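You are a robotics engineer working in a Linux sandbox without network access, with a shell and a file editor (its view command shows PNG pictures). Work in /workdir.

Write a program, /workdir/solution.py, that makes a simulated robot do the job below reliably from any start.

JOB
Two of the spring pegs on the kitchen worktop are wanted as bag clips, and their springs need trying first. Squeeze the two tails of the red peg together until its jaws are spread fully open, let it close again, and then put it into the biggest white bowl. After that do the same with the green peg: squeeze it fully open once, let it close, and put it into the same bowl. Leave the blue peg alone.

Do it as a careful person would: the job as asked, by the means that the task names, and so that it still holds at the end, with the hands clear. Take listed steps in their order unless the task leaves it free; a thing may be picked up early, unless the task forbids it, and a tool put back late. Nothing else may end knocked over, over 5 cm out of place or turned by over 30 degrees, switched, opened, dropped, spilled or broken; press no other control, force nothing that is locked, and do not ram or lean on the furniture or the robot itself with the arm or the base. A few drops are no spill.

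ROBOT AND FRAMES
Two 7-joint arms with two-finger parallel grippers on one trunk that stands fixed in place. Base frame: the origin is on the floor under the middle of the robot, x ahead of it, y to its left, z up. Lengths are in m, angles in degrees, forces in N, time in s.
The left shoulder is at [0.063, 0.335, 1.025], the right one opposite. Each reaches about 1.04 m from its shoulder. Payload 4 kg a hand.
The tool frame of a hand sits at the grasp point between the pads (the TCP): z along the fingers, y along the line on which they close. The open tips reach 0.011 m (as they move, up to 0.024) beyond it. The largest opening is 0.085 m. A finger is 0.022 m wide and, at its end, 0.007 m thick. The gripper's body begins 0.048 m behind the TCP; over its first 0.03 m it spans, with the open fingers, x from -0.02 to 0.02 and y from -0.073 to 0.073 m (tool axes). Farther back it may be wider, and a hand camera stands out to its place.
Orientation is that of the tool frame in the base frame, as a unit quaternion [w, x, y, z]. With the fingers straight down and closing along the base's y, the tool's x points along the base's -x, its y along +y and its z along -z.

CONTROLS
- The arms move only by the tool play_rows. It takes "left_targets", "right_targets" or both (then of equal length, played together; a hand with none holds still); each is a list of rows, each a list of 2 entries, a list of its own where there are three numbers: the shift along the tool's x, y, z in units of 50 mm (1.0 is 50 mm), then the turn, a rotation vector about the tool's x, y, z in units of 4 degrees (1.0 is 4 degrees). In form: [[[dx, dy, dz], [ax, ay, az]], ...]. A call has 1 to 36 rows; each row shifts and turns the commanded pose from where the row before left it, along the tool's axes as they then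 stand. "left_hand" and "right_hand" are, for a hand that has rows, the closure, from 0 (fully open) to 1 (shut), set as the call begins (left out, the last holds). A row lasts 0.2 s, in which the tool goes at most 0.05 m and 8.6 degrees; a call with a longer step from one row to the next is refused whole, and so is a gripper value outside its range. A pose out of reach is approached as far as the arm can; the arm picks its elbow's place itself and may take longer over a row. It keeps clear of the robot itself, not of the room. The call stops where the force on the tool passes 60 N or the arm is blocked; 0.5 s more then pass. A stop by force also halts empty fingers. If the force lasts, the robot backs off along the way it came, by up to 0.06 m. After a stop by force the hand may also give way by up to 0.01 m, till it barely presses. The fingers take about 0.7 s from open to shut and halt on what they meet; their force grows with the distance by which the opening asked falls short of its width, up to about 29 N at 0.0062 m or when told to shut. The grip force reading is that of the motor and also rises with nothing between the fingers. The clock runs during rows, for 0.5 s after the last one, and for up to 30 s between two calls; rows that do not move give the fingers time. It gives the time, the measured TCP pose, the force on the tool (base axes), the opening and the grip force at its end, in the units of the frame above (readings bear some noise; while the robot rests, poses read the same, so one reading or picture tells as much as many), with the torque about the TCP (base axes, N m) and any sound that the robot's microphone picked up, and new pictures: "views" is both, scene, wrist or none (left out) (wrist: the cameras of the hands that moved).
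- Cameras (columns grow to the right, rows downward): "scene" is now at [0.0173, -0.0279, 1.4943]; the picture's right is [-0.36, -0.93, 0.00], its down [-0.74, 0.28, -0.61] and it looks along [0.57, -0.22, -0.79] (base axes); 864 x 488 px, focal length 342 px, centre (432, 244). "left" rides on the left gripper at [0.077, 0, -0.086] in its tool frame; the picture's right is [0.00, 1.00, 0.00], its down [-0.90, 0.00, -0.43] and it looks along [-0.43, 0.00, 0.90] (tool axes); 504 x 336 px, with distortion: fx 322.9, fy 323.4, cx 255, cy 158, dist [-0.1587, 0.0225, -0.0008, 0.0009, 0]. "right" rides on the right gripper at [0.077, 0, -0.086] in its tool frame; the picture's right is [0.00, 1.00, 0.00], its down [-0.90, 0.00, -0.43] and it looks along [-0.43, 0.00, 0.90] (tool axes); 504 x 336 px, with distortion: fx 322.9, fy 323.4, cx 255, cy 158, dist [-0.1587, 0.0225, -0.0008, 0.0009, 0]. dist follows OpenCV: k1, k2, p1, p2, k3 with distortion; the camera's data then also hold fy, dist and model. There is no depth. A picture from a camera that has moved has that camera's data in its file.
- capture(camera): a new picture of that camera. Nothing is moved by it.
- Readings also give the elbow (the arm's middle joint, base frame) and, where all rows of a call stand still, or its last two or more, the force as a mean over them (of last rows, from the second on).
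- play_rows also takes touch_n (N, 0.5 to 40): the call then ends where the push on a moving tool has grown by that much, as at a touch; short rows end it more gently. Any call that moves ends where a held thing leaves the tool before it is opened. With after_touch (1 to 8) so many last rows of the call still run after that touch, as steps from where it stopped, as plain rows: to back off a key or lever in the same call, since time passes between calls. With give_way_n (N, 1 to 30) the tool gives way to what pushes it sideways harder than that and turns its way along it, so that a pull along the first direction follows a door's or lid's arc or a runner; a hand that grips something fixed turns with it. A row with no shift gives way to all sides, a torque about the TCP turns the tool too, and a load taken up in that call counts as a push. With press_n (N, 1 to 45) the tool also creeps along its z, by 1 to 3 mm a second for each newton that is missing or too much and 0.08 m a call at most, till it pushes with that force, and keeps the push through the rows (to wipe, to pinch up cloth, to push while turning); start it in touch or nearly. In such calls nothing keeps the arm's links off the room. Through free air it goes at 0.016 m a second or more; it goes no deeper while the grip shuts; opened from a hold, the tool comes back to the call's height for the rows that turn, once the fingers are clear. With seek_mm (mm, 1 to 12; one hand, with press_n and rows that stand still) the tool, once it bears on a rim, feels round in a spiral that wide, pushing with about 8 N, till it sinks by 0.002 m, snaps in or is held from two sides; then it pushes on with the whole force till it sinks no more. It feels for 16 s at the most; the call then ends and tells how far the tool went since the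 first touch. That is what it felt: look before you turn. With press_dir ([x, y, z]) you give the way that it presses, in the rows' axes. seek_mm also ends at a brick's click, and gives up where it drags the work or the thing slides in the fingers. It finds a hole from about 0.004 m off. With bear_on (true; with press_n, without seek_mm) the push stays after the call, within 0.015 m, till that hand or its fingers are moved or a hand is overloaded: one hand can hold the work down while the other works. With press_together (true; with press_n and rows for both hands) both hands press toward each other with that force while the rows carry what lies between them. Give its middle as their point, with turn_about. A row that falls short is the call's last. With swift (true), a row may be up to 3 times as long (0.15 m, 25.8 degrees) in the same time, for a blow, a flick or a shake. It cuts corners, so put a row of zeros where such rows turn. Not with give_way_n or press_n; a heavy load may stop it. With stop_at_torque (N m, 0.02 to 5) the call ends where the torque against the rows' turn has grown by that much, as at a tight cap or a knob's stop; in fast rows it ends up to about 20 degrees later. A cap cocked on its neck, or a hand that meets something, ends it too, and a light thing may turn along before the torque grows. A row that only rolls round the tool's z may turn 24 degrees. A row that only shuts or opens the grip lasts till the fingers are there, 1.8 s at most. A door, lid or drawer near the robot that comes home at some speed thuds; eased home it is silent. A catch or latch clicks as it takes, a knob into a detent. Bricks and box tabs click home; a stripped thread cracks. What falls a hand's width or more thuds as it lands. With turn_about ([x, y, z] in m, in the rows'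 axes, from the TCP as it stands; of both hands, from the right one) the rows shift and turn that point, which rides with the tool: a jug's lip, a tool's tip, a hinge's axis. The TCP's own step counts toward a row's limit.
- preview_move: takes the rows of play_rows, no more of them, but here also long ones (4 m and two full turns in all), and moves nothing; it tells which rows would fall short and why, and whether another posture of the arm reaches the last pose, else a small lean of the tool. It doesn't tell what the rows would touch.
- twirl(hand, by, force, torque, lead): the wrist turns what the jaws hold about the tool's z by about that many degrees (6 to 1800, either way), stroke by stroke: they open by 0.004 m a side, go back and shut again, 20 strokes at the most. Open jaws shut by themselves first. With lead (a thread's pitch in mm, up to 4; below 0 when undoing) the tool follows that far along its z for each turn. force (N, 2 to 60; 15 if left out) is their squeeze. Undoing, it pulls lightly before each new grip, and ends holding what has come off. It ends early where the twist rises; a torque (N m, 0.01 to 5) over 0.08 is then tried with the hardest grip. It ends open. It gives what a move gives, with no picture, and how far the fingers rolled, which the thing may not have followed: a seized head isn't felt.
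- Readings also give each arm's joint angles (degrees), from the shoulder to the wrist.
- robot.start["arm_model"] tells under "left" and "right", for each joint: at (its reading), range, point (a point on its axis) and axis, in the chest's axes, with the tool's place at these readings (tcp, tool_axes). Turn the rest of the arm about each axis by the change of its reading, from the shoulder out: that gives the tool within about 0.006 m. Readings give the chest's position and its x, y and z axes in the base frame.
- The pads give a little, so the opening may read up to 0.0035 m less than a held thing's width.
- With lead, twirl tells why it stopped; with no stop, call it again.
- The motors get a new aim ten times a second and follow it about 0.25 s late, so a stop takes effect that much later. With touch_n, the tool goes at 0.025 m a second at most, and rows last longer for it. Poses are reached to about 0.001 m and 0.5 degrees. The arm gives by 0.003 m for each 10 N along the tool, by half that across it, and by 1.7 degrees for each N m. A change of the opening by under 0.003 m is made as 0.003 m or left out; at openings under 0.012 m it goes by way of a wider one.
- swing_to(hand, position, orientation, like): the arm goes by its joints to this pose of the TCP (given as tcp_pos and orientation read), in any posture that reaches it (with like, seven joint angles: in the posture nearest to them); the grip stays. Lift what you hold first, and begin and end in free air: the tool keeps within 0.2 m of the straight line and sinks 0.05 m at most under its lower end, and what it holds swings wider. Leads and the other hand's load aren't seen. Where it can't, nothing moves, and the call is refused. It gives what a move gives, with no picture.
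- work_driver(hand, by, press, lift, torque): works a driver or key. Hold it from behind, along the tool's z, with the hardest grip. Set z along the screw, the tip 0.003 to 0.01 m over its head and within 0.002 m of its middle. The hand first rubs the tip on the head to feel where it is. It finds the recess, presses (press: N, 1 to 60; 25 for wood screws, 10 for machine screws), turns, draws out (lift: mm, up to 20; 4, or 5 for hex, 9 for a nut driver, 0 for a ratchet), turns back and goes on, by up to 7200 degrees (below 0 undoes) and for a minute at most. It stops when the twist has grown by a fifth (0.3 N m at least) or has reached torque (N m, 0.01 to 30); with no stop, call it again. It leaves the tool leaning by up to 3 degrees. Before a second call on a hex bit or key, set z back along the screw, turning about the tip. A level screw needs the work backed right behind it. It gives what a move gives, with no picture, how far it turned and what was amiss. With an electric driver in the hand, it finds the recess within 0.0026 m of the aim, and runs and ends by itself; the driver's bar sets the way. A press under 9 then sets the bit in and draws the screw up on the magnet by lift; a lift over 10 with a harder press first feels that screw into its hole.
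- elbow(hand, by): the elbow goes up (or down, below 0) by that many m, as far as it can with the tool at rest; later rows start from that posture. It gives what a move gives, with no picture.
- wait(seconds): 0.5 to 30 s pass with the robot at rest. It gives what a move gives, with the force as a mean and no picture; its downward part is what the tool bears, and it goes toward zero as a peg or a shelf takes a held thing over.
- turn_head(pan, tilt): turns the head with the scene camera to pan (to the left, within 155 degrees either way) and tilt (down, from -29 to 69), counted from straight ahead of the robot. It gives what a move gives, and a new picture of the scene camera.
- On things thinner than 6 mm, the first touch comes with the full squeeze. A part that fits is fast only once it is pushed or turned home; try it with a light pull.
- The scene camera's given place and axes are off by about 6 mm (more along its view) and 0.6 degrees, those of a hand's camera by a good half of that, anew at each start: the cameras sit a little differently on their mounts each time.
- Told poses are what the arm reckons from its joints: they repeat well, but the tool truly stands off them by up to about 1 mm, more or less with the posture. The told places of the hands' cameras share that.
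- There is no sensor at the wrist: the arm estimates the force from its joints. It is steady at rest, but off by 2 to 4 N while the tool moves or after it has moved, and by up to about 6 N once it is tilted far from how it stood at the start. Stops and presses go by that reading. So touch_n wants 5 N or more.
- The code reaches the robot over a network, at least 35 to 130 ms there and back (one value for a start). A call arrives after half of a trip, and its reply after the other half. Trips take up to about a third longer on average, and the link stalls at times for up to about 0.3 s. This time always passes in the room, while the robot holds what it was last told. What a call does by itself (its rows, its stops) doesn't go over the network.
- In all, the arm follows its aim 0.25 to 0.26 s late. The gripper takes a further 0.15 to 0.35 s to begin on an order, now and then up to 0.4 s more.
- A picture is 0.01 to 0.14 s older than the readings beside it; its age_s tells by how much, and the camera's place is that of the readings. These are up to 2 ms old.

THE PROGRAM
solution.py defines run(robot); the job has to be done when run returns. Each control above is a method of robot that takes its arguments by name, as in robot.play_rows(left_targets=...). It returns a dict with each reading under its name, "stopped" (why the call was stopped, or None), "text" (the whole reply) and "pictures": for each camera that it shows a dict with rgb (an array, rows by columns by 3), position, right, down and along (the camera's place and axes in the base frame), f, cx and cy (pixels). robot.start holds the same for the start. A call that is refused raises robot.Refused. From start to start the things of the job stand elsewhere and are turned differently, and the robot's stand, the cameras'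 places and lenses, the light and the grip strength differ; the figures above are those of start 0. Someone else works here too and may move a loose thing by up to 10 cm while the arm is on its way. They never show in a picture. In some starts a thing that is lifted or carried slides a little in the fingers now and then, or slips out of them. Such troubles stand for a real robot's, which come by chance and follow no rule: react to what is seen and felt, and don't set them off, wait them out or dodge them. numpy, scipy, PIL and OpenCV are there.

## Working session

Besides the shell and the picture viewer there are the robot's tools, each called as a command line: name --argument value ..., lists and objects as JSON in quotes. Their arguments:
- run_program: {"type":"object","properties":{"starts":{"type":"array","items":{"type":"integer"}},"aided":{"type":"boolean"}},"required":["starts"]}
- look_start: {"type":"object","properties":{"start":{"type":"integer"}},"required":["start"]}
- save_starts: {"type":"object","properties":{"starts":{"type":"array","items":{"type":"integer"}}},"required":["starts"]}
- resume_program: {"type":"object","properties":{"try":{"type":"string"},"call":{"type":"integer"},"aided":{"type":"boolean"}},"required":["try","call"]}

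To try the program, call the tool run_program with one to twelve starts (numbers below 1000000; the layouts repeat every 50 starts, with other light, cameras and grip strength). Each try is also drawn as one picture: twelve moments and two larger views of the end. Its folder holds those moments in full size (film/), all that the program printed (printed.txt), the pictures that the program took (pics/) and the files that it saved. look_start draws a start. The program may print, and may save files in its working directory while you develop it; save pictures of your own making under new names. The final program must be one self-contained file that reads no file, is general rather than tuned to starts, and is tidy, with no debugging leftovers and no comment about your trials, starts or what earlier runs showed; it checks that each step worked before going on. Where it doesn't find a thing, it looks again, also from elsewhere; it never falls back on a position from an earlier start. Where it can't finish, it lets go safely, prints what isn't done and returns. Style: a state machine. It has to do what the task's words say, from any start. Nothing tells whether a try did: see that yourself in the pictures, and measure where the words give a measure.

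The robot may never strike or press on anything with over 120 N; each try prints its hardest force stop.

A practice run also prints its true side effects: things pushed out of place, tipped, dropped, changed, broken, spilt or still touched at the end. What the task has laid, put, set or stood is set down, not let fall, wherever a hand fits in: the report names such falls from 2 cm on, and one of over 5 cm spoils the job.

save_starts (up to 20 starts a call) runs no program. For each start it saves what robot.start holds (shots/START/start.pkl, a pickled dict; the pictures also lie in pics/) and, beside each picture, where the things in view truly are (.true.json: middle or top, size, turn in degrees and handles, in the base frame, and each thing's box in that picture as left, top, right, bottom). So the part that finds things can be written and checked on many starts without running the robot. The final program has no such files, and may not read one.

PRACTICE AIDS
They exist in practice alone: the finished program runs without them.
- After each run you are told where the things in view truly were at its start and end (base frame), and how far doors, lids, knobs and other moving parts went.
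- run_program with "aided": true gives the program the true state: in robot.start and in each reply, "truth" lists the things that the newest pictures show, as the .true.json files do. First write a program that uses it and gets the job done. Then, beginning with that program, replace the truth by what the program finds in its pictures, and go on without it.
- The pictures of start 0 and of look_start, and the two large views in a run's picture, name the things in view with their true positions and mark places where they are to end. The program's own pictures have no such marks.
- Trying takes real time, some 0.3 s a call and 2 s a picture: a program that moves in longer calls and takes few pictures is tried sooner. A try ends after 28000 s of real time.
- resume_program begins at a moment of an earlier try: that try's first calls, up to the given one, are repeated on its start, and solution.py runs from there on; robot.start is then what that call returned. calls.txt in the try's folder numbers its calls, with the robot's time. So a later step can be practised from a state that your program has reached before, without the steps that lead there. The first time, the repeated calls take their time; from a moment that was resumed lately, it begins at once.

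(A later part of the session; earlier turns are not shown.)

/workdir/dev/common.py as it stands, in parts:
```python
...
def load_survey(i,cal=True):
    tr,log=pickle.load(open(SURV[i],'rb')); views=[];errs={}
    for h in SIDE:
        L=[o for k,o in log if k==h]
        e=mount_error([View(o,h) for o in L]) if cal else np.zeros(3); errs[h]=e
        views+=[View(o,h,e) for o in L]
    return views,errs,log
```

View /workdir/dev/a.png

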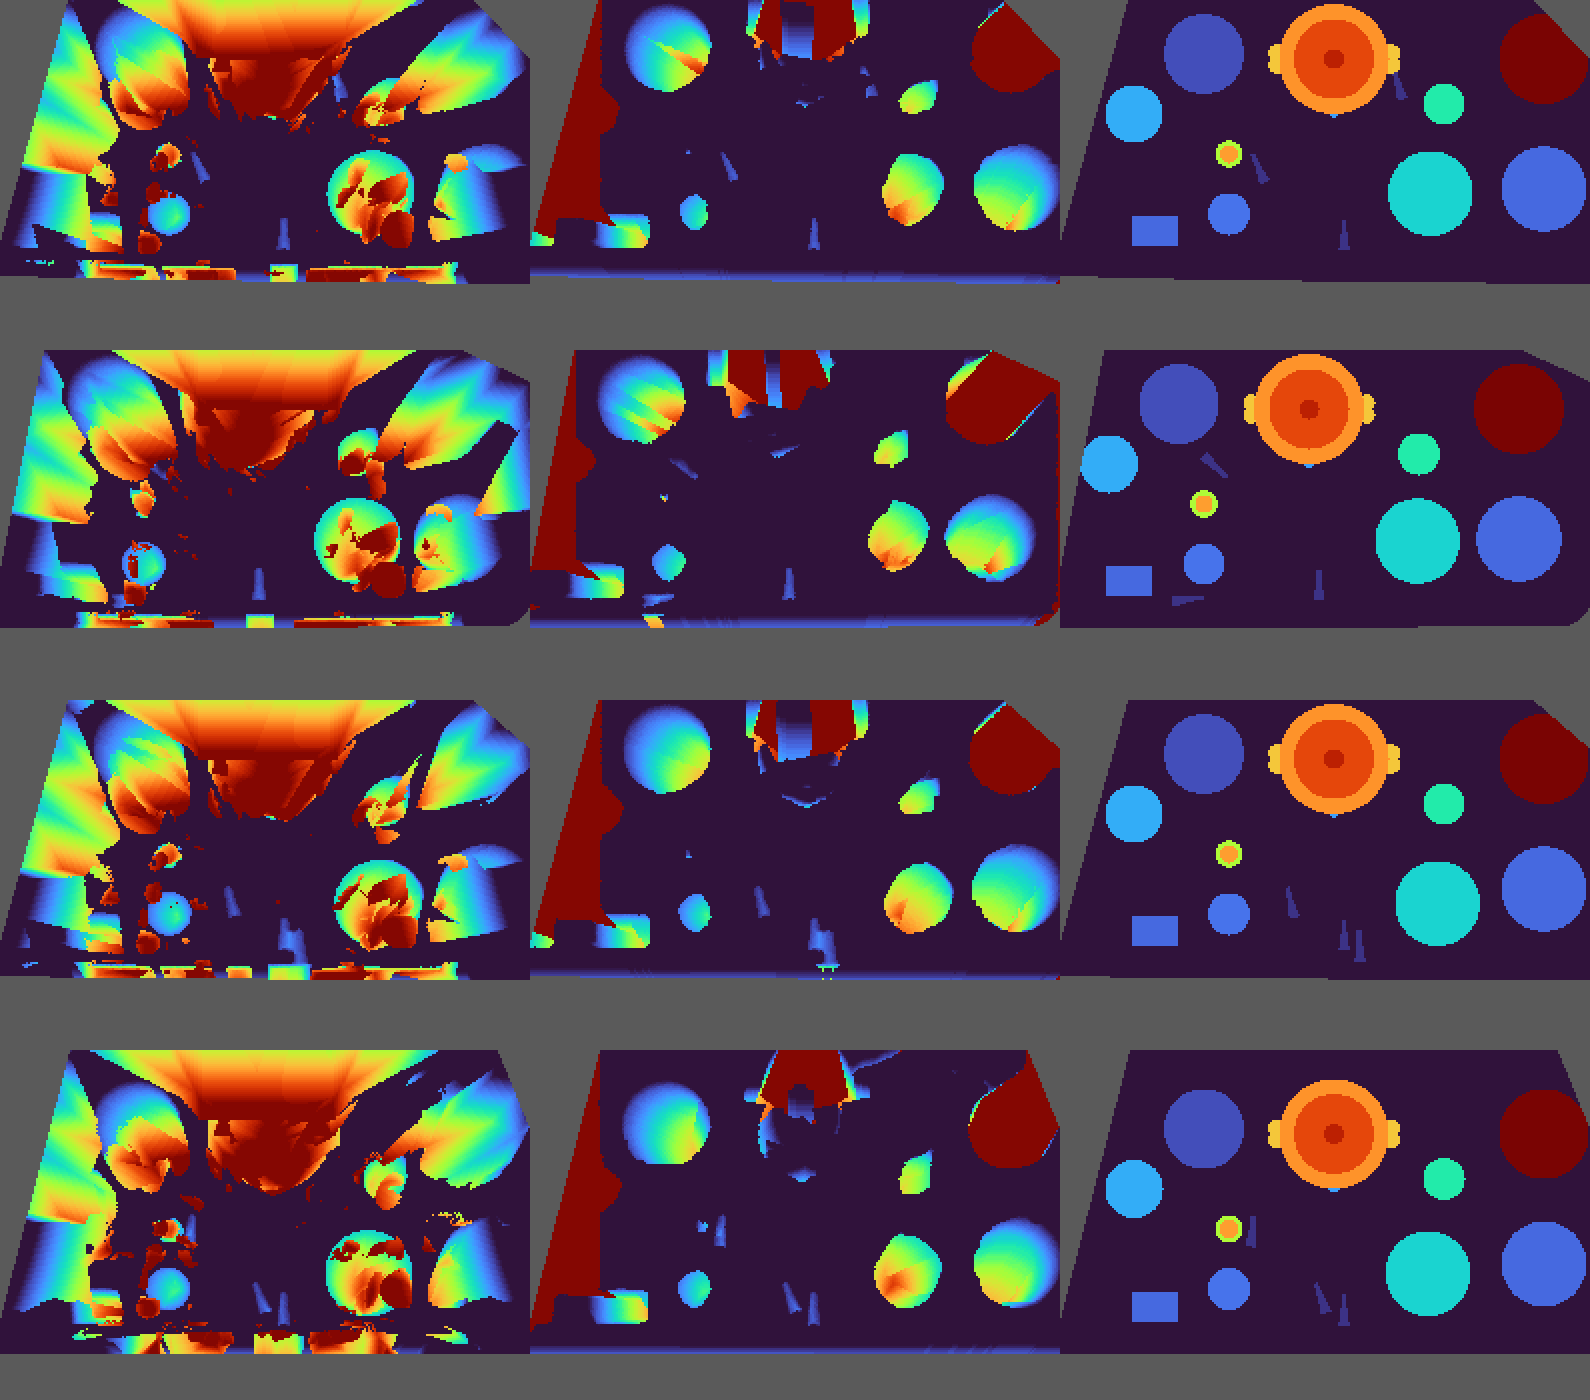

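```bash
cd /workdir && ls -R . | grep -v png | head -100 && cat src/a_base.py src/b_view.py
```

```text
.:
dev
pics
runs
shots
solution.py
src
start0

./dev:
cam.py
common.py
e1.py
e2.py
e3.py
e4.py
lib0.py
mont.py
study.py
t1.py
t2.py
t3.py
t4.py
t5.py
t6.py

./pics:

./runs:
002_start0
003_start9
004_start5
005_start5
006_start5
006_start7
007_start1
007_start15
007_start16
007_start19
007_start4
007_start6

./runs/002_start0:
calls.txt
film
pics
printed.txt
solution.py

./runs/002_start0/film:

./runs/002_start0/pics:
000_left.json
000_right.json
000_scene.json
004_scene.json
005_right.json
006_right.json
007_right.json
007_scene.json
008_right.json
011_right.json
016_right.json

./runs/003_start9:
calls.txt
film
pics
printed.txt
solution.py

./runs/003_start9/film:

./runs/003_start9/pics:
000_left.json
000_right.json
000_scene.json
003_right.json
005_right.json
006_right.json
007_right.json
009_right.json
010_right.json
011_right.json
012_right.json
013_right.json
015_right.json
016_right.json
017_right.json
018_right.json
022_right.json
023_right.json
024_right.json
026_right.json
027_right.json
028_right.json
028_scene.json

./runs/004_start5:
calls.txt
"""Try the springs of the red and the green peg, then put both into the biggest white bowl.

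The hand cameras survey the worktop. The pegs and the bowl are fitted with shape models, and
everything else becomes a height map by carving away the space through which bare worktop is
seen. Grasps and paths are chosen against that map. A state machine (class Job) does the steps
and checks each of them before it goes on.

A pose is an array (x, y, z, lean_x, lean_y, spin): the place of the TCP, the lean of the
fingers from straight down toward the base's x and y, and the heading of the tool's x (degrees).
"""
import itertools
from dataclasses import dataclass

import cv2
import numpy as np
from scipy import ndimage, optimize
from scipy.spatial import cKDTree
from scipy.spatial.transform import Rotation

WORKTOP_Z = 0.91
UP = np.array([0.0, 0.0, 1.0])
SIDE = {"left": 1, "right": -1}

# A peg lies on its side. Its own x runs from the pivot toward the tails.
PEG_HEIGHT = 0.011
PEG_OUTLINE = np.array([
    (-0.0275, 0.0040), (0.002, 0.0060), (0.0345, 0.0109), (0.0345, 0.0087), (0.002, 0.0),
    (0.0345, -0.0087), (0.0345, -0.0109), (0.002, -0.0060), (-0.0275, -0.0040)])

# The gripper.
FULL_OPENING = 0.085
PAD_HALF_WIDTH = 0.011
PAD_THICKNESS = 0.007
WRIST_BEHIND_TCP = 0.3095


# ---------------------------------------------------------------------------------- geometry

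def heading(degrees):
    return np.array([np.cos(np.radians(degrees)), np.sin(np.radians(degrees)), 0.0])


def wrap(degrees):
    return (degrees + 180.0) % 360.0 - 180.0


def lean_rotation(lean):
    lean = np.radians(lean)
    return Rotation.from_rotvec(np.stack([lean[..., 1], -lean[..., 0], 0 * lean[..., 0]], -1))


def attitude(pose):
    """The tool's rotation at a pose, or at each of an array of poses."""
    pose = np.asarray(pose, float)
    turns = np.stack([np.full_like(pose[..., 5], 180.0), pose[..., 5]], -1)
    return lean_rotation(pose[..., 3:5]) * Rotation.from_euler("xz", turns, degrees=True)


def to_pose(position, rotation):
    fingers = rotation.apply([0, 0, 1])
    angle = np.degrees(np.arccos(np.clip(-fingers[..., 2:], -1, 1)))
    lean = angle * fingers[..., :2] / (np.linalg.norm(fingers[..., :2], axis=-1, keepdims=True) + 1e-12)
    x_axis = lean_rotation(lean).inv().apply(rotation.apply([1, 0, 0]))
    spin = np.degrees(np.arctan2(x_axis[..., 1:2], x_axis[..., :1]))
    return np.concatenate([position, lean, spin], -1)


def measured_pose(reply, hand):
    w, x, y, z = reply[hand + "_orientation"]
    return to_pose(np.array(reply[hand + "_tcp_pos"], float), Rotation.from_quat([x, y, z, w]))


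def tip_reach(opening):
    """How far the fingertips stand beyond the TCP; they swing forward as they close."""
    return np.sqrt(0.0575 ** 2 - (opening / 2 - 0.0057) ** 2) - 0.033


def hand_balls(opening):
    """The hand and wrist as balls (x, y, z, radius) in the tool's frame."""
    tip, half = tip_reach(opening), opening / 2
    balls = []
    for side in (-1, 1):
        for x in (-0.0075, 0.0, 0.0075):
            balls += [(x, side * (half + 0.0035), tip - back, 0.004) for back in (0.0035, 0.012, 0.022, 0.032)]
            balls += [(0.8 * x, side * (half + 0.0095), tip - back, 0.005) for back in (0.011, 0.021, 0.031)]
        for x in (-0.008, 0.008):
            balls += [(x, side * (half + 0.010), tip - 0.045, 0.012), (x, side * (half / 2 + 0.015), -0.045, 0.012)]
        for part in np.linspace(0, 1, 4):
            balls.append((0, side * ((half + 0.022) * (1 - part) + 0.054 * part),
                          (tip - 0.048) * (1 - part) - 0.066 * part, 0.013))
        balls.append((0, side * 0.022, -0.075, 0.024))
    balls += [(0, 0, z, 0.040) for z in (-0.115, -0.14, -0.17, -0.20, -0.23)]
    balls += [(0, 0, -0.27, 0.055), (0, 0, -WRIST_BEHIND_TCP, 0.062)]
    balls += [(0.078, 0, -0.097, 0.022), (0.05, 0, -0.11, 0.012)]
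    balls += [(0.056, y, -0.149, 0.022) for y in (-0.03, 0.0, 0.03)]
    return np.array(balls)


# ------------------------------------------------------------------------------------ vision

def sample(image, pixels, outside=0.0):
    """Bilinear values of an image at an array of (column, row)."""
    where = np.moveaxis(pixels[..., ::-1], -1, 0)
    return ndimage.map_coordinates(image, where, order=1, cval=outside)


def disc(radius):
    return cv2.getStructuringElement(cv2.MORPH_ELLIPSE, (2 * radius + 1,) * 2)


def ramp(values, low, high):
    return np.clip((values - low) / (high - low), 0, 1)


class View:
    """A picture with its geometry, and with its colours sorted out against the worktop's wood."""

    def __init__(self, reply, camera, mount_error=(0, 0, 0)):
        picture = reply["pictures"][camera]
        self.camera = camera
        self.rgb = np.asarray(picture["rgb"])
        self.shape = self.rgb.shape[:2]
        self.position = np.array(picture["position"], float)
        self.axes = np.array([picture["right"], picture["down"], picture["along"]], float)
        self.focal = np.array([picture["f"], picture.get("fy", picture["f"])])
        self.centre = np.array([picture["cx"], picture["cy"]]) - 0.5
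        self.distortion = np.array(picture.get("dist", np.zeros(5)), float)
        self.unhidden = np.ones(self.shape, np.uint8)
        if camera in SIDE:
            pose = measured_pose(reply, camera)
            self.tcp, self.tool, self.opening = pose[:3], attitude(pose), reply[camera + "_width"]
            self.position += self.tool.apply(mount_error)
            self._hide_fingers()
        self._sort_colours()

    def _hide_fingers(self):
        half, tip = self.opening / 2, tip_reach(self.opening)
        for side in (-1, 1):
            for box in (((-0.012, 0.012), (half - 0.001, half + 0.008), (tip + 0.001, tip - 0.04)),
                        ((-0.012, 0.012), (half, half + 0.015), (tip - 0.005, tip - 0.04)),
                        ((-0.02, 0.02), (half - 0.002, half + 0.036), (tip - 0.034, tip - 0.06)),
                        ((-0.015, 0.015), (half + 0.02, 0.075), (tip - 0.046, -0.07))):
                corners = np.array(list(itertools.product(*box))) * (1, side, 1)
                outline = cv2.convexHull(np.int32(self.project(self.from_tool(corners))))
                cv2.fillConvexPoly(self.unhidden, outline, 0)

    def _sort_colours(self):
        log = np.log(cv2.GaussianBlur(self.rgb.astype(np.float32), (0, 0), 0.8) + 8)
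        light = log.mean(2)
        warmth = log[..., 0] - log[..., 2]
        tint = (log[..., 0] + log[..., 2]) / 2 - log[..., 1]
        brown = (warmth > 0.38) & (warmth < 1.1) & (abs(tint + 0.05) < 0.12) & (light > 3.9) & (self.unhidden > 0)
        wood = [np.median(a[brown]) for a in (light, warmth, tint)] if brown.mean() > 0.02 else (4.8, 0.58, -0.05)
        light, warmth, tint = light - wood[0], warmth - wood[1], tint - wood[2]
        shade_free = warmth + 0.25 * np.maximum(light, -0.2)
        bare = (shade_free > -0.15) & (shade_free < 0.3) & (abs(tint) < 0.06) & (light > -1.3)
        bare = cv2.morphologyEx(np.uint8(bare), cv2.MORPH_CLOSE, disc(1)) & self.unhidden
        self.wood = cv2.morphologyEx(bare, cv2.MORPH_OPEN, disc(6))
        self.white = ramp(-warmth, 0.17, 0.33) * (light > -0.35) * (abs(tint) < 0.15) * (warmth > -0.95)
        redness, blueness = warmth / 2 + tint, tint - warmth / 2
        self.colour = {"red": ramp(redness, 0.2, 0.7) * (tint > 0.1),
                       "green": ramp(-redness, 0.3, 0.8) * (tint < -0.1) * (blueness < 0.35),
                       "blue": ramp(blueness, 0.42, 0.8) * (tint > -0.2)}

    def project(self, points):
        """Pixels of base-frame points; points far out of view land outside the picture."""
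        local = (points - self.position) @ self.axes.T
        depth = np.maximum(local[..., 2], 1e-3)
        x, y = np.clip(local[..., 0] / depth, -1.3, 1.3), np.clip(local[..., 1] / depth, -1.0, 1.0)
        k1, k2, p1, p2, k3 = self.distortion
        r2 = x * x + y * y
        scale = 1 + r2 * (k1 + r2 * (k2 + r2 * k3))
        bent = np.stack([x * scale + 2 * p1 * x * y + p2 * (r2 + 2 * x * x),
                         y * scale + 2 * p2 * x * y + p1 * (r2 + 2 * y * y)], -1)
        return bent * self.focal + self.centre

    def on_level(self, pixels, z):
        """Where the rays through these pixels meet the level z."""
        flat = ((np.asarray(pixels, float) - self.centre) / self.focal).reshape(-1, 1, 2)
        flat = cv2.undistortPointsIter(flat, np.eye(3), self.distortion, None, None,
                                       (cv2.TERM_CRITERIA_COUNT, 15, 0))[:, 0]
        rays = np.c_[flat, np.ones(len(flat))] @ self.axes
        points = self.position + rays * ((z - self.position[2]) / np.minimum(rays[:, 2:], -0.05))
        return points.reshape(np.shape(pixels)[:-1] + (3,))

    def lookup(self, image, points):
        """The image's values where these points show; 0 for those outside the picture."""
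        column, row = np.moveaxis(np.rint(self.project(points)).astype(int), -1, 0)
        inside = (column >= 0) & (column < self.shape[1]) & (row >= 0) & (row < self.shape[0])
        return image[row * inside, column * inside] * inside

    def from_tool(self, points):
        return self.tcp + self.tool.apply(points)


def mount_error(views):
    """The shift of a hand camera on its mount (tool axes), from the outline of the open pads."""
    view = views[0]
    light = np.mean([np.log(v.rgb.mean(2) + 20.0) for v in views], 0)
    half, tip = view.opening / 2, tip_reach(view.opening) - 0.001
    far, near, steps = -0.0106, 0.0086, np.linspace(0.1, 0.9, 14)[:, None]
    edges = []
    for side in (-1, 1):
        corners = np.array([(far, half, tip - 0.03), (far, half, tip), (near, half, tip),
                            (near, half + 0.006, tip)]) * (1, side, 1)
        for a, b in zip(corners, corners[1:]):
            edges.append(view.from_tool((a + steps * (b - a))[::side]))
    edges = np.array(edges)

    def contrast(shift, blur):
        pixels = view.project(edges - view.tool.apply(shift)[..., None, None, :])
        along = pixels[..., -1:, :] - pixels[..., :1, :]
        outward = along[..., ::-1] * (-1, 1) / np.linalg.norm(along, axis=-1, keepdims=True)
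        return (sample(light, pixels + blur * outward) - sample(light, pixels - blur * outward)).mean((-1, -2))

    best = np.zeros(3)
    for span, blur in ((0.012, 3.0), (0.003, 1.5), (0.001, 1.0)):
        shifts = best + np.array(list(itertools.product(np.linspace(-span, span, 13), repeat=3)))
        best = shifts[np.argmax(-contrast(shifts, blur))]
    return best
```

```bash
cd /workdir && cat src/c_pegs.py src/d_map.py dev/common.py dev/e4.py dev/study.py
```

```text
@dataclass
class Peg:
    """A peg as seen: its pivot, the heading of its tails, and how well the model fits (0 to 1)."""
    pivot: np.ndarray
    yaw: float
    fit: float = 1.0

    def place(self, points):
        """Base-frame places of points (x, y, height) given in the peg's frame."""
        return Rotation.from_euler("z", self.yaw, degrees=True).apply(points) + (*self.pivot, WORKTOP_Z)

    def middle(self):
        return self.place([0.0035, 0, PEG_HEIGHT / 2])


def peg_points(spacing):
    """Points that fill a peg's outline."""
    grid = np.array(list(itertools.product(np.arange(-0.0275, 0.0346, spacing), np.linspace(-0.011, 0.011, 23))))
    outline = np.float32(PEG_OUTLINE * 1000)
    return np.array([p for p in grid if cv2.pointPolygonTest(outline, tuple(p * 1000), False) >= 0])


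class PegPatch:
    """A view's colour round one place, laid flat on the level of a peg's top."""
    CELL, SIZE = 0.0005, 200

    def __init__(self, view, colour, centre):
        self.camera, self.origin = view.position, np.asarray(centre[:2]) - self.CELL * self.SIZE / 2
        steps = np.arange(self.SIZE) * self.CELL
        x, y = np.meshgrid(self.origin[0] + steps, self.origin[1] + steps)
        pixels = np.float32(view.project(np.stack([x, y, np.full_like(x, WORKTOP_Z + PEG_HEIGHT)], -1)))
        self.valid = np.float32(cv2.remap(view.unhidden, pixels, None, cv2.INTER_NEAREST))
        self.seen = cv2.remap(np.float32(view.colour[colour]), pixels, None, cv2.INTER_LINEAR) * self.valid

    def draw(self, peg):
        """The peg's silhouette in this patch, sides included."""
        top = peg.place(np.c_[PEG_OUTLINE, np.zeros(len(PEG_OUTLINE))])[:, :2]
        shrink = 1 - PEG_HEIGHT / (self.camera[2] - WORKTOP_Z)
        image = np.zeros((self.SIZE, self.SIZE), np.uint8)
        for scale in np.linspace(1, 0.3 + 0.7 * shrink, 5):
            outline = (self.camera[:2] + (top - self.camera[:2]) * scale - self.origin) / self.CELL
            cv2.fillPoly(image, [np.int32(outline * 16)], 255, cv2.LINE_AA, 4)
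        return cv2.GaussianBlur(np.float32(image) / 255, (0, 0), 1.5)

    def compare(self, peg):
        """How alike the picture and the drawn peg are (0 to 1), and what part of the peg is in view."""
        whole = self.draw(peg)
        drawn = whole * self.valid
        alike = (drawn * self.seen).sum() / np.sqrt((drawn ** 2).sum() * (self.seen ** 2).sum() + 1.0)
        return float(alike), float(drawn.sum() / (whole.sum() + 1.0))


def fit_peg(patches, guess):
    def misfit(p):
        peg = Peg(guess.pivot + p[:2] / 1000, guess.yaw + p[2])
        return -np.mean([patch.compare(peg)[0] for patch in patches])

    best = optimize.minimize(misfit, np.zeros(3), method="Nelder-Mead", options={
        "initial_simplex": np.r_[np.zeros((1, 3)), np.diag([2.0, 2.0, 4.0])], "xatol": 0.15, "fatol": 2e-3})
    return Peg(guess.pivot + best.x[:2] / 1000, wrap(guess.yaw + best.x[2]), -best.fun)


def pegs_in(view, colour):
    """Pegs of this colour that show whole in one view, the best first."""
    mask = cv2.morphologyEx(np.uint8(view.colour[colour] > 0.4) & view.unhidden, cv2.MORPH_CLOSE, disc(3))
    count, labels, stats, _ = cv2.connectedComponentsWithStats(mask)
    found = []
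    for label in range(1, count):
        if not 25 < stats[label, cv2.CC_STAT_AREA] < 12000:
            continue
        points = view.on_level(np.argwhere(labels == label)[:, ::-1], WORKTOP_Z + 0.008)[:, :2]
        middle = points.mean(0)
        axes = np.linalg.svd(points - middle, full_matrices=False)[2]
        length, width = np.ptp((points - middle) @ axes.T, axis=0)
        if not (0.048 < length < 0.08 and width < 0.036):
            continue
        patch = PegPatch(view, colour, middle)
        yaw = np.degrees(np.arctan2(axes[0, 1], axes[0, 0]))
        peg = max((fit_peg([patch], Peg(middle, yaw + turn)) for turn in (0, 180)), key=lambda p: p.fit)
        if peg.fit > 0.75 and patch.compare(peg)[1] > 0.8:
            found.append(peg)
    return sorted(found, key=lambda p: -p.fit)


CELL = 0.004
GRID_X, GRID_Y = np.arange(0.36, 1.06, CELL), np.arange(-0.52, 0.54, CELL)
GRID = np.stack(np.meshgrid(GRID_X, GRID_Y, indexing="ij"), -1)
LEVELS = np.arange(0.002, 0.24, CELL)


def level(height):
    """The map's cells as points at this height over the worktop."""
    return np.dstack([GRID, np.full(GRID.shape[:2], WORKTOP_Z + height)])


@dataclass
class Bowl:
    centre: np.ndarray
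    radius: float
    height: float
    fit: float = 0.0

    def ring(self, outward=0.0):
        angles = np.linspace(0, 2 * np.pi, 60, endpoint=False)
        circle = np.c_[np.cos(angles), np.sin(angles)] * (self.radius + outward)
        return np.c_[circle + self.centre, np.full(60, WORKTOP_Z + self.height)]


def rim_contrast(views, bowl, gap):
    """How much whiter it is just inside a bowl's rim than just outside, where the rim shows."""
    total = count = 0.0
    for view in views:
        inner, outer = bowl.ring(-gap), bowl.ring(gap)
        shows = view.lookup(view.unhidden, inner) * view.lookup(view.unhidden, outer)
        total += shows @ (sample(view.white, view.project(inner)) - sample(view.white, view.project(outer)))
        count += shows.sum()
    return total / (count + 5)


def fit_bowl(views, bowl, free=4):
    """Fit the rim: its middle (free=2), or its middle, radius and height (free=4)."""
    def moved(change):
        change = np.r_[change, np.zeros(4 - free)]
        return Bowl(bowl.centre + change[:2], bowl.radius + change[2], bowl.height + change[3])

    for gap in (0.008, 0.003):
        best = optimize.minimize(lambda p: -rim_contrast(views, moved(p), gap), np.zeros(free), method="Nelder-Mead",
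                                 options={"initial_simplex": np.r_[np.zeros((1, free)), np.eye(free) * gap * 1.5],
                                          "xatol": 4e-4, "fatol": 2e-3})
        bowl = moved(best.x)
    bowl.fit = -best.fun
    return bowl


def find_bowls(views):
    """The white bowls on the worktop, the biggest first."""
    points = level(0.055)
    white = sum(v.lookup(v.white * v.unhidden, points) for v in views)
    seen = sum(v.lookup(v.unhidden, points).astype(float) for v in views)
    depth = ndimage.distance_transform_edt((white > 0.6 * seen) & (seen > 1) & worktop_of(views)) * CELL
    bowls = []
    while depth.max() > 0.024:
        cell = np.unravel_index(depth.argmax(), depth.shape)
        guess = Bowl(GRID[cell], depth[cell] + CELL, 0.055)
        depth[np.linalg.norm(GRID - guess.centre, axis=-1) < 1.3 * guess.radius] = 0
        bowl = fit_bowl(views, guess)
        if bowl.fit > 0.45 and 0.015 < bowl.height < 0.12 and 0.03 < bowl.radius < 0.14:
            bowls.append(bowl)
    return sorted(bowls, key=lambda b: -b.radius)


def worktop_of(views):
    """The cells of the worktop: the hull of those where wood is seen."""
    wood = sum(v.lookup(v.wood, level(0)).astype(int) for v in views) > 0
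    labels = ndimage.label(wood)[0]
    cells = np.argwhere(labels == np.bincount(labels[wood]).argmax())
    return cv2.fillConvexPoly(np.zeros(wood.shape, np.uint8), cv2.convexHull(np.int32(cells[:, ::-1])), 1) > 0


def carve(views):
    """The height of what may stand on each cell: space through which bare wood is seen is empty."""
    worktop = worktop_of(views)
    cells = np.argwhere(worktop[..., None] & (LEVELS > 0))
    seen = np.zeros(len(cells), int)
    for view in views:
        points = np.c_[GRID_X[cells[:, 0]], GRID_Y[cells[:, 1]], WORKTOP_Z + LEVELS[cells[:, 2]]]
        wood = cv2.erode(view.wood, disc(1 if view.camera in SIDE else 7))
        state = view.lookup(view.unhidden + wood, points)
        cells, seen = cells[state < 2], (seen + state)[state < 2]
    solid = np.zeros(worktop.shape + LEVELS.shape, int)
    solid[tuple(cells.T)] = seen + 1
    return solid, worktop
import glob,pickle,sys,time
for f in sorted(glob.glob('/workdir/src/*.py')): exec(compile(open(f).read(),f,'exec'))
sys.path.insert(0,'/workdir/dev')
import study
SURV={int(f.split('start')[1].split('/')[0]):f for f in sorted(glob.glob('/workdir/runs/*/survey.pkl'))}
def load_survey(i,cal=True):
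    tr,log=pickle.load(open(SURV[i],'rb')); views=[];errs={}
    for h in SIDE:
        L=[o for k,o in log if k==h]
        e=mount_error([View(o,h) for o in L]) if cal else np.zeros(3); errs[h]=e
        views+=[View(o,h,e) for o in L]
    return views,errs,log
import numpy as np, cv2, pickle
from scipy.spatial.transform import Rotation as Rot
SIDE={'left':1,'right':-1}
def attitude(lean_x,lean_y,spin):
    return Rot.from_rotvec(np.radians([lean_y,-lean_x,0]))*Rot.from_euler('xz',[180,spin],degrees=True)
def rot_of(q): return Rot.from_quat([q[1],q[2],q[3],q[0]])
def pose_of(o,h):
    r=rot_of(o[h+'_orientation']);z=r.apply([0,0,1]);t=np.degrees(np.arccos(np.clip(-z[2],-1,1)))
    l=z[:2]/max(np.hypot(*z[:2]),1e-9)*t
    x=Rot.from_rotvec(np.radians([l[1],-l[0],0])).inv().apply(r.apply([1,0,0]))
    return np.r_[o[h+'_tcp_pos'],l,np.degrees(np.arctan2(x[1],x[0]))]
def rows(a,b,step=.04):
    d=b-a;n=int(max(1,np.ceil(np.linalg.norm(d[:3])/step),np.ceil((np.linalg.norm(d[3:5])+abs(d[5]))/8)))
    P=[a+d*i/n for i in range(n+1)];out=[]
    for p,q in zip(P,P[1:]):
        r=attitude(*p[3:]).inv()
        out.append([(r.apply(q[:3]-p[:3])/.05).tolist(),(np.degrees((r*attitude(*q[3:])).as_rotvec())/4).tolist()])
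    return out
LOOK=[(.50,.28,1.2,39,-10,-10),(.50,.15,1.2,20,-5,-15),(.50,.06,1.2,39,-10,-10),(.62,.10,1.2,27,-10,-20),(.74,.03,1.2,38,-18,-20),(.80,.14,1.2,44,-10,-10),(.69,.25,1.2,31,-12,-15)]
PARK=(.36,.44,1.2,10,0,0)
def run(robot):
    log=[]
    for h,s in SIDE.items():
        p=np.array(PARK)*[1,s,1,1,s,s];x,y,z,w=attitude(*p[3:]).as_quat()
        o=robot.swing_to(hand=h,position=p[:3].tolist(),orientation=[w,x,y,z],like=[-20,0,0,80,0,90,20])
        print(h,o[h+'_joint angles'],o['time'])
    o=robot.turn_head(pan=0,tilt=42);log.append(('scene',o))
    for h,s in SIDE.items():
        for v in LOOK+[PARK]:
            p=np.array(v)*[1,s,1,1,s,s]
            o=robot.play_rows(**{h+'_targets':rows(pose_of(o,h),p)},views='wrist' if v!=PARK else 'none')
            print(h,np.round(pose_of(o,h)-p,3),o[h+'_joint angles'],o['stopped'],o['time'])
            if v!=PARK: log.append((h,o))
    pickle.dump((robot.start['truth'],log),open('survey.pkl','wb'))
import numpy as np, json, pickle
from scipy import ndimage as ndi
from scipy.spatial.transform import Rotation as Rot
def truth(i):
    T=json.load(open(f'/workdir/shots/{i}/pics/000_scene.true.json'))['things']
    lv={t['name']:t for t in T if 'lever' in t['name']}; cp=[t for t in T if t['name']=='clothes peg']
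    out={}
    for n,c in (('first','red'),('fifth','green'),('fourth','blue')):
        pv=np.array(lv[n+' peg lever']['pivot'][:2]); b=min(cp,key=lambda t:np.linalg.norm(np.array(t['centre'][:2])-pv))
        out[c]=(pv,b['yaw'])
    out['off']=np.round(out['blue'][0]-[0.542,-0.03],2)
    out['bowl']=np.array([t for t in T if t['name']=='noodle bowl'][0]['centre'][:2])
    return out
def hmap(tr,X,Y,skip=None):
    H=np.zeros_like(X);o=tr['off']
    def cyl(c,r,h,off=True):
        c=np.array(c)+(o if off else 0);m=np.hypot(X-c[0],Y-c[1])<r;H[m]=np.maximum(H[m],h)
    cyl((.89,-.01),.11,.175);cyl((.89,-.01),.08,.2);cyl((.89,-.01),.02,.22)
    for s in(-1,1):
        for dx in(-.012,.012): cyl((.89+dx,-.01+s*.115),.017,.155)
    cyl((.785,-.01),.012,.05)
    cyl((.8,-.23),.042,.085);cyl((.7,.2),.027,.125);cyl((.7,.2),.018,.171);cyl((.58,.2),.042,.033)
    cyl((.89,-.43),.09,.4);cyl((.9,.25),.08,.02);cyl((.78,.39),.058,.055);cyl((.63,-.43),.085,.03)
    H[(abs(X-.545-o[0])<.03)&(abs(Y-.35-o[1])<.046)]=.03
    cyl(tr['bowl'],.085,.071,False)
    for c in('red','green','blue'):
        if c==skip: continue
        p,y=tr[c];u=np.array([np.cos(np.radians(y)),np.sin(np.radians(y))])
        a=(X-p[0])*u[0]+(Y-p[1])*u[1];b=-(X-p[0])*u[1]+(Y-p[1])*u[0]
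        m=(a>-.028)&(a<.035)&(abs(b)<np.interp(a,[-.028,0,.035],[.004,.006,.011]));H[m]=np.maximum(H[m],.011)
    return H
def tip(w): return 0.011+np.sqrt(0.0575**2-(w/2-0.0057)**2)-0.044
def hand(w):
    t=tip(w);S=[]
    for s in(-1,1):
        for x in(-.0075,0,.0075):
            for z in(.0035,.012,.022,.032): S.append((x,s*(w/2+.0035),t-z,.004))
            for z in(.011,.022,.032): S.append((x*.8,s*(w/2+.01),t-z,.005))
        for x in(-.009,.009):
            S.append((x,s*(w/2+.01),t-.045,.011))
            S.append((x,s*(w/4+.015),-.045,.012))
        for f in np.linspace(0,1,4): S.append((0,s*((w/2+.022)*(1-f)+.054*f),(t-.046)*(1-f)-.066*f,.013))
        S.append((0,s*.022,-.075,.024))
    for z in(-.115,-.14,-.17,-.2,-.23): S.append((0,0,z,.04))
    S+=[(0,0,-.27,.055),(0,0,-.31,.062),(.078,0,-.097,.021),(.05,0,-.11,.012)]
    for y in(-.03,0,.03): S.append((.056,y,-.149,.022))
    return np.array(S)
if __name__=='__main__':
  res=.003;xs=np.arange(.3,1.1,res);ys=np.arange(-.5,.55,res);zs=np.arange(0,.4,res);X,Y=np.meshgrid(xs,ys,indexing='ij')
  for i in range(20):
    tr=truth(i)
    for c in('red','green'):
        H=hmap(tr,X,Y,c);D=ndi.distance_transform_edt(~(zs[None,None]<H[...,None])).astype(np.float32)*res-res/2
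        p,yaw=tr[c];u=np.array([np.cos(np.radians(yaw)),np.sin(np.radians(yaw)),0]);best={}
        for kind,along,mis,w in [('tail',.033,0,.034),('jaw',-.01,0,.026)]+[('turn',-.002,m,.04) for m in(-20,20)]+[('turn',0,m,.058) for m in(-40,40)]+[('len',.003,m,.08) for m in(80,90,100)]:
          S=hand(w)
          for flip in(0,180):
            for pitch in range(-60,61,5):
              for roll in((-10,-5,0,5,10) if w<.05 else (0,)):
                R=Rot.from_euler('z',yaw+mis+flip,degrees=True)*Rot.from_euler('x',roll,degrees=True)*Rot.from_euler('y',-pitch,degrees=True)*Rot.from_euler('x',180,degrees=True)
                R=R.as_matrix();cpt=np.array([-np.sign(pitch)*min(.011,abs(pitch)/30*.011),0,tip(w)])
                pos=np.r_[p,0]+u*along-R@cpt
                cor=np.array([[x,s*(w/2+.007),tip(w)] for x in(-.011,.011) for s in(-1,1)])@R.T
                pos[2]=.0015-cor[:,2].min()
                P=S[:,:3]@R.T+pos
                if (P[:,2]-S[:,3])[S[:,3]>.01].min()<.004: continue
                wr=pos-R[:,2]*.3095
                for h,sy in(('L',.332),('R',-.332)):
                    d=np.linalg.norm(wr-[.06,sy,.115])
                    if d>.728: continue
                    cl=min((ndi.map_coordinates(D,((P-R[:,2]*b-[xs[0],ys[0],0])/res).T,order=0,mode='nearest')-S[:,3]).min() for b in(0,.015,.03,.06))
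                    sc=min(cl,.02)-abs(pitch)*1e-4-abs(roll)*3e-4-abs(mis)*1e-5
                    if kind not in best or sc>best[kind][0]: best[kind]=(sc,f'{h} cl{cl*1000:.0f} m{mis} p{pitch} r{roll}')
        print(i,c,' | '.join(f'{k}: {v[1]}' for k,v in best.items()),flush=True)
```

```bash
cd /workdir && cat dev/t6.py dev/mont.py; ls runs/007_start1/pics shots; cat shots/5/pics/000_scene.true.json | head -c 3500
```

```text
exec(open('/workdir/dev/common.py').read())
ims=[]
for i in list(SURV)[:4]:
    views,errs,log=load_survey(i); tr=study.truth(i); t=time.time()
    print(i,tr['bowl'],[(b.centre.round(3).tolist(),round(float(b.radius),3),round(float(b.height),3),round(float(b.fit),2)) for b in find_bowls(views)],time.time()-t)
    solid,wt=carve(views+[View(log[0][1],'scene')]); print(time.time()-t)
    row=[]
    for H in ((solid>=4)*LEVELS).max(2),(np.cumprod(solid>0,2)*LEVELS).max(2),study.hmap(tr,GRID[...,0],GRID[...,1]):
        im=cv2.applyColorMap(np.uint8(np.clip(H/.24,0,1)*255),cv2.COLORMAP_TURBO); im[~wt]=90
        row.append(cv2.resize(im[::-1,::-1],None,fx=2,fy=2,interpolation=cv2.INTER_NEAREST))
    ims.append(np.hstack(row))
cv2.imwrite('/workdir/dev/a.png',np.vstack(ims))
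import sys,cv2,numpy as np
out,cols,scale=sys.argv[1],int(sys.argv[2]),float(sys.argv[3])
ims=[]
for f in sys.argv[4:]:
    im=cv2.imread(f); im=cv2.resize(im,None,fx=scale,fy=scale,interpolation=cv2.INTER_CUBIC)
    cv2.putText(im,'/'.join(f.split('/')[-3::2])[:-4],(5,18),0,0.55,(255,0,255),2); ims.append(im)
H=max(i.shape[0] for i in ims);W=max(i.shape[1] for i in ims)
ims=[cv2.copyMakeBorder(i,0,H-i.shape[0],0,W-i.shape[1],0) for i in ims]
while len(ims)%cols: ims.append(np.zeros_like(ims[0]))
cv2.imwrite(out,np.vstack([np.hstack(ims[i:i+cols]) for i in range(0,len(ims),cols)]))
runs/007_start1/pics:
000_left.json
000_left.png
000_right.json
000_right.png
000_scene.json
000_scene.png
005_scene.json
005_scene.png
006_left.json
006_left.png
007_left.json
007_left.png
008_left.json
008_left.png
009_left.json
009_left.png
011_left.json
011_left.png
012_left.json
012_left.png
013_left.json
013_left.png
016_right.json
016_right.png
018_right.json
018_right.png
019_right.json
019_right.png
020_right.json
020_right.png
021_right.json
021_right.png
023_right.json
023_right.png
024_right.json
024_right.png

shots:
0
1
10
11
12
13
14
15
16
17
18
19
2
3
4
5
6
7
8
9
{"time_s": 0.0, "things": [{"name": "first peg lever", "centre": [0.89, -0.133, 0.915], "moves": "turns", "axis": [0.0, 0.0, 1.0], "pivot": [0.893, -0.137, 0.915], "now": -0.0, "shut_open": [0.0, 24.0], "box": [441, 230, 448, 244]}, {"name": "clothes peg", "centre": [0.892, -0.143, 0.915], "size": [0.062, 0.011, 0.011], "yaw": -163.0, "tilt": 0, "foot_top_z": [0.91, 0.921], "box": [443, 230, 454, 242]}, {"name": "noodle bowl", "centre": [0.671, -0.203, 0.946], "size": [0.17, 0.162, 0.071], "yaw": 23.0, "tilt": 0, "foot_top_z": [0.91, 0.981], "box": [450, 248, 516, 294]}, {"name": "fifth peg lever", "centre": [0.722, 0.145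, 0.915], "moves": "turns", "axis": [0.0, 0.0, 1.0], "pivot": [0.725, 0.142, 0.915], "now": -0.0, "shut_open": [0.0, 24.0]}, {"name": "clothes peg", "centre": [0.724, 0.135, 0.915], "size": [0.062, 0.011, 0.011], "yaw": -157.0, "tilt": 0, "foot_top_z": [0.91, 0.921], "box": [352, 274, 361, 284]}, {"name": "clothes peg", "centre": [0.589, -0.036, 0.915], "size": [0.062, 0.011, 0.011], "yaw": 180.0, "tilt": 0, "foot_top_z": [0.91, 0.921], "box": [417, 298, 424, 320]}, {"name": "fourth peg lever", "centre": [0.591, -0.025, 0.915], "moves": "turns", "axis": [0.0, 0.0, 1.0], "pivot": [0.592, -0.03, 0.915], "now": -0.0, "shut_open": [0.0, 24.0], "box": [414, 298, 418, 320]}, {"name": "dipping dish", "centre": [0.63, 0.2, 0.927], "size": [0.084, 0.08, 0.033], "yaw": 180.0, "tilt": 0, "foot_top_z": [0.91, 0.943], "box": [305, 284, 338, 311]}, {"name": "dipping sauce bottle lid", "centre": [0.75, 0.2, 1.073], "size": [0.034, 0.034, 0.016], "yaw": -90.0, "tilt": 0, "foot_top_z": [1.065, 1.081], "box": [316, 217, 329, 230]}, {"name": "dish sponge", "centre": [0.595, 0.35, 0.925], "corners": [[0.566, 0.304, 0.927], [0.624, 0.304, 0.923], [0.624, 0.395, 0.927], [0.566, 0.395, 0.927]], "top_z": 0.94, "box": [230, 301, 281, 330]}]}
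```

```bash
cd /workdir && python3 - <<'E'
exec(open('dev/common.py').read())
views,errs,log=load_survey(5)
ims=[v.rgb for v in views]
rowsI=[np.hstack(ims[i:i+4]+[np.zeros_like(ims[0])]*(4-len(ims[i:i+4]))) for i in (0,4)]
rowsI=[np.hstack(ims[0:4]),np.hstack(ims[4:7]+[ims[7]]),np.hstack(ims[8:12]),np.hstack(ims[12:14]+[np.zeros_like(ims[0])]*2)]
cv2.imwrite('pics/s5.png',np.vstack(rowsI)[...,::-1])
cv2.imwrite('pics/s5_scene.png',log[0][1]['pictures']['scene']['rgb'][...,::-1])
E
```

```text
(no output)
```

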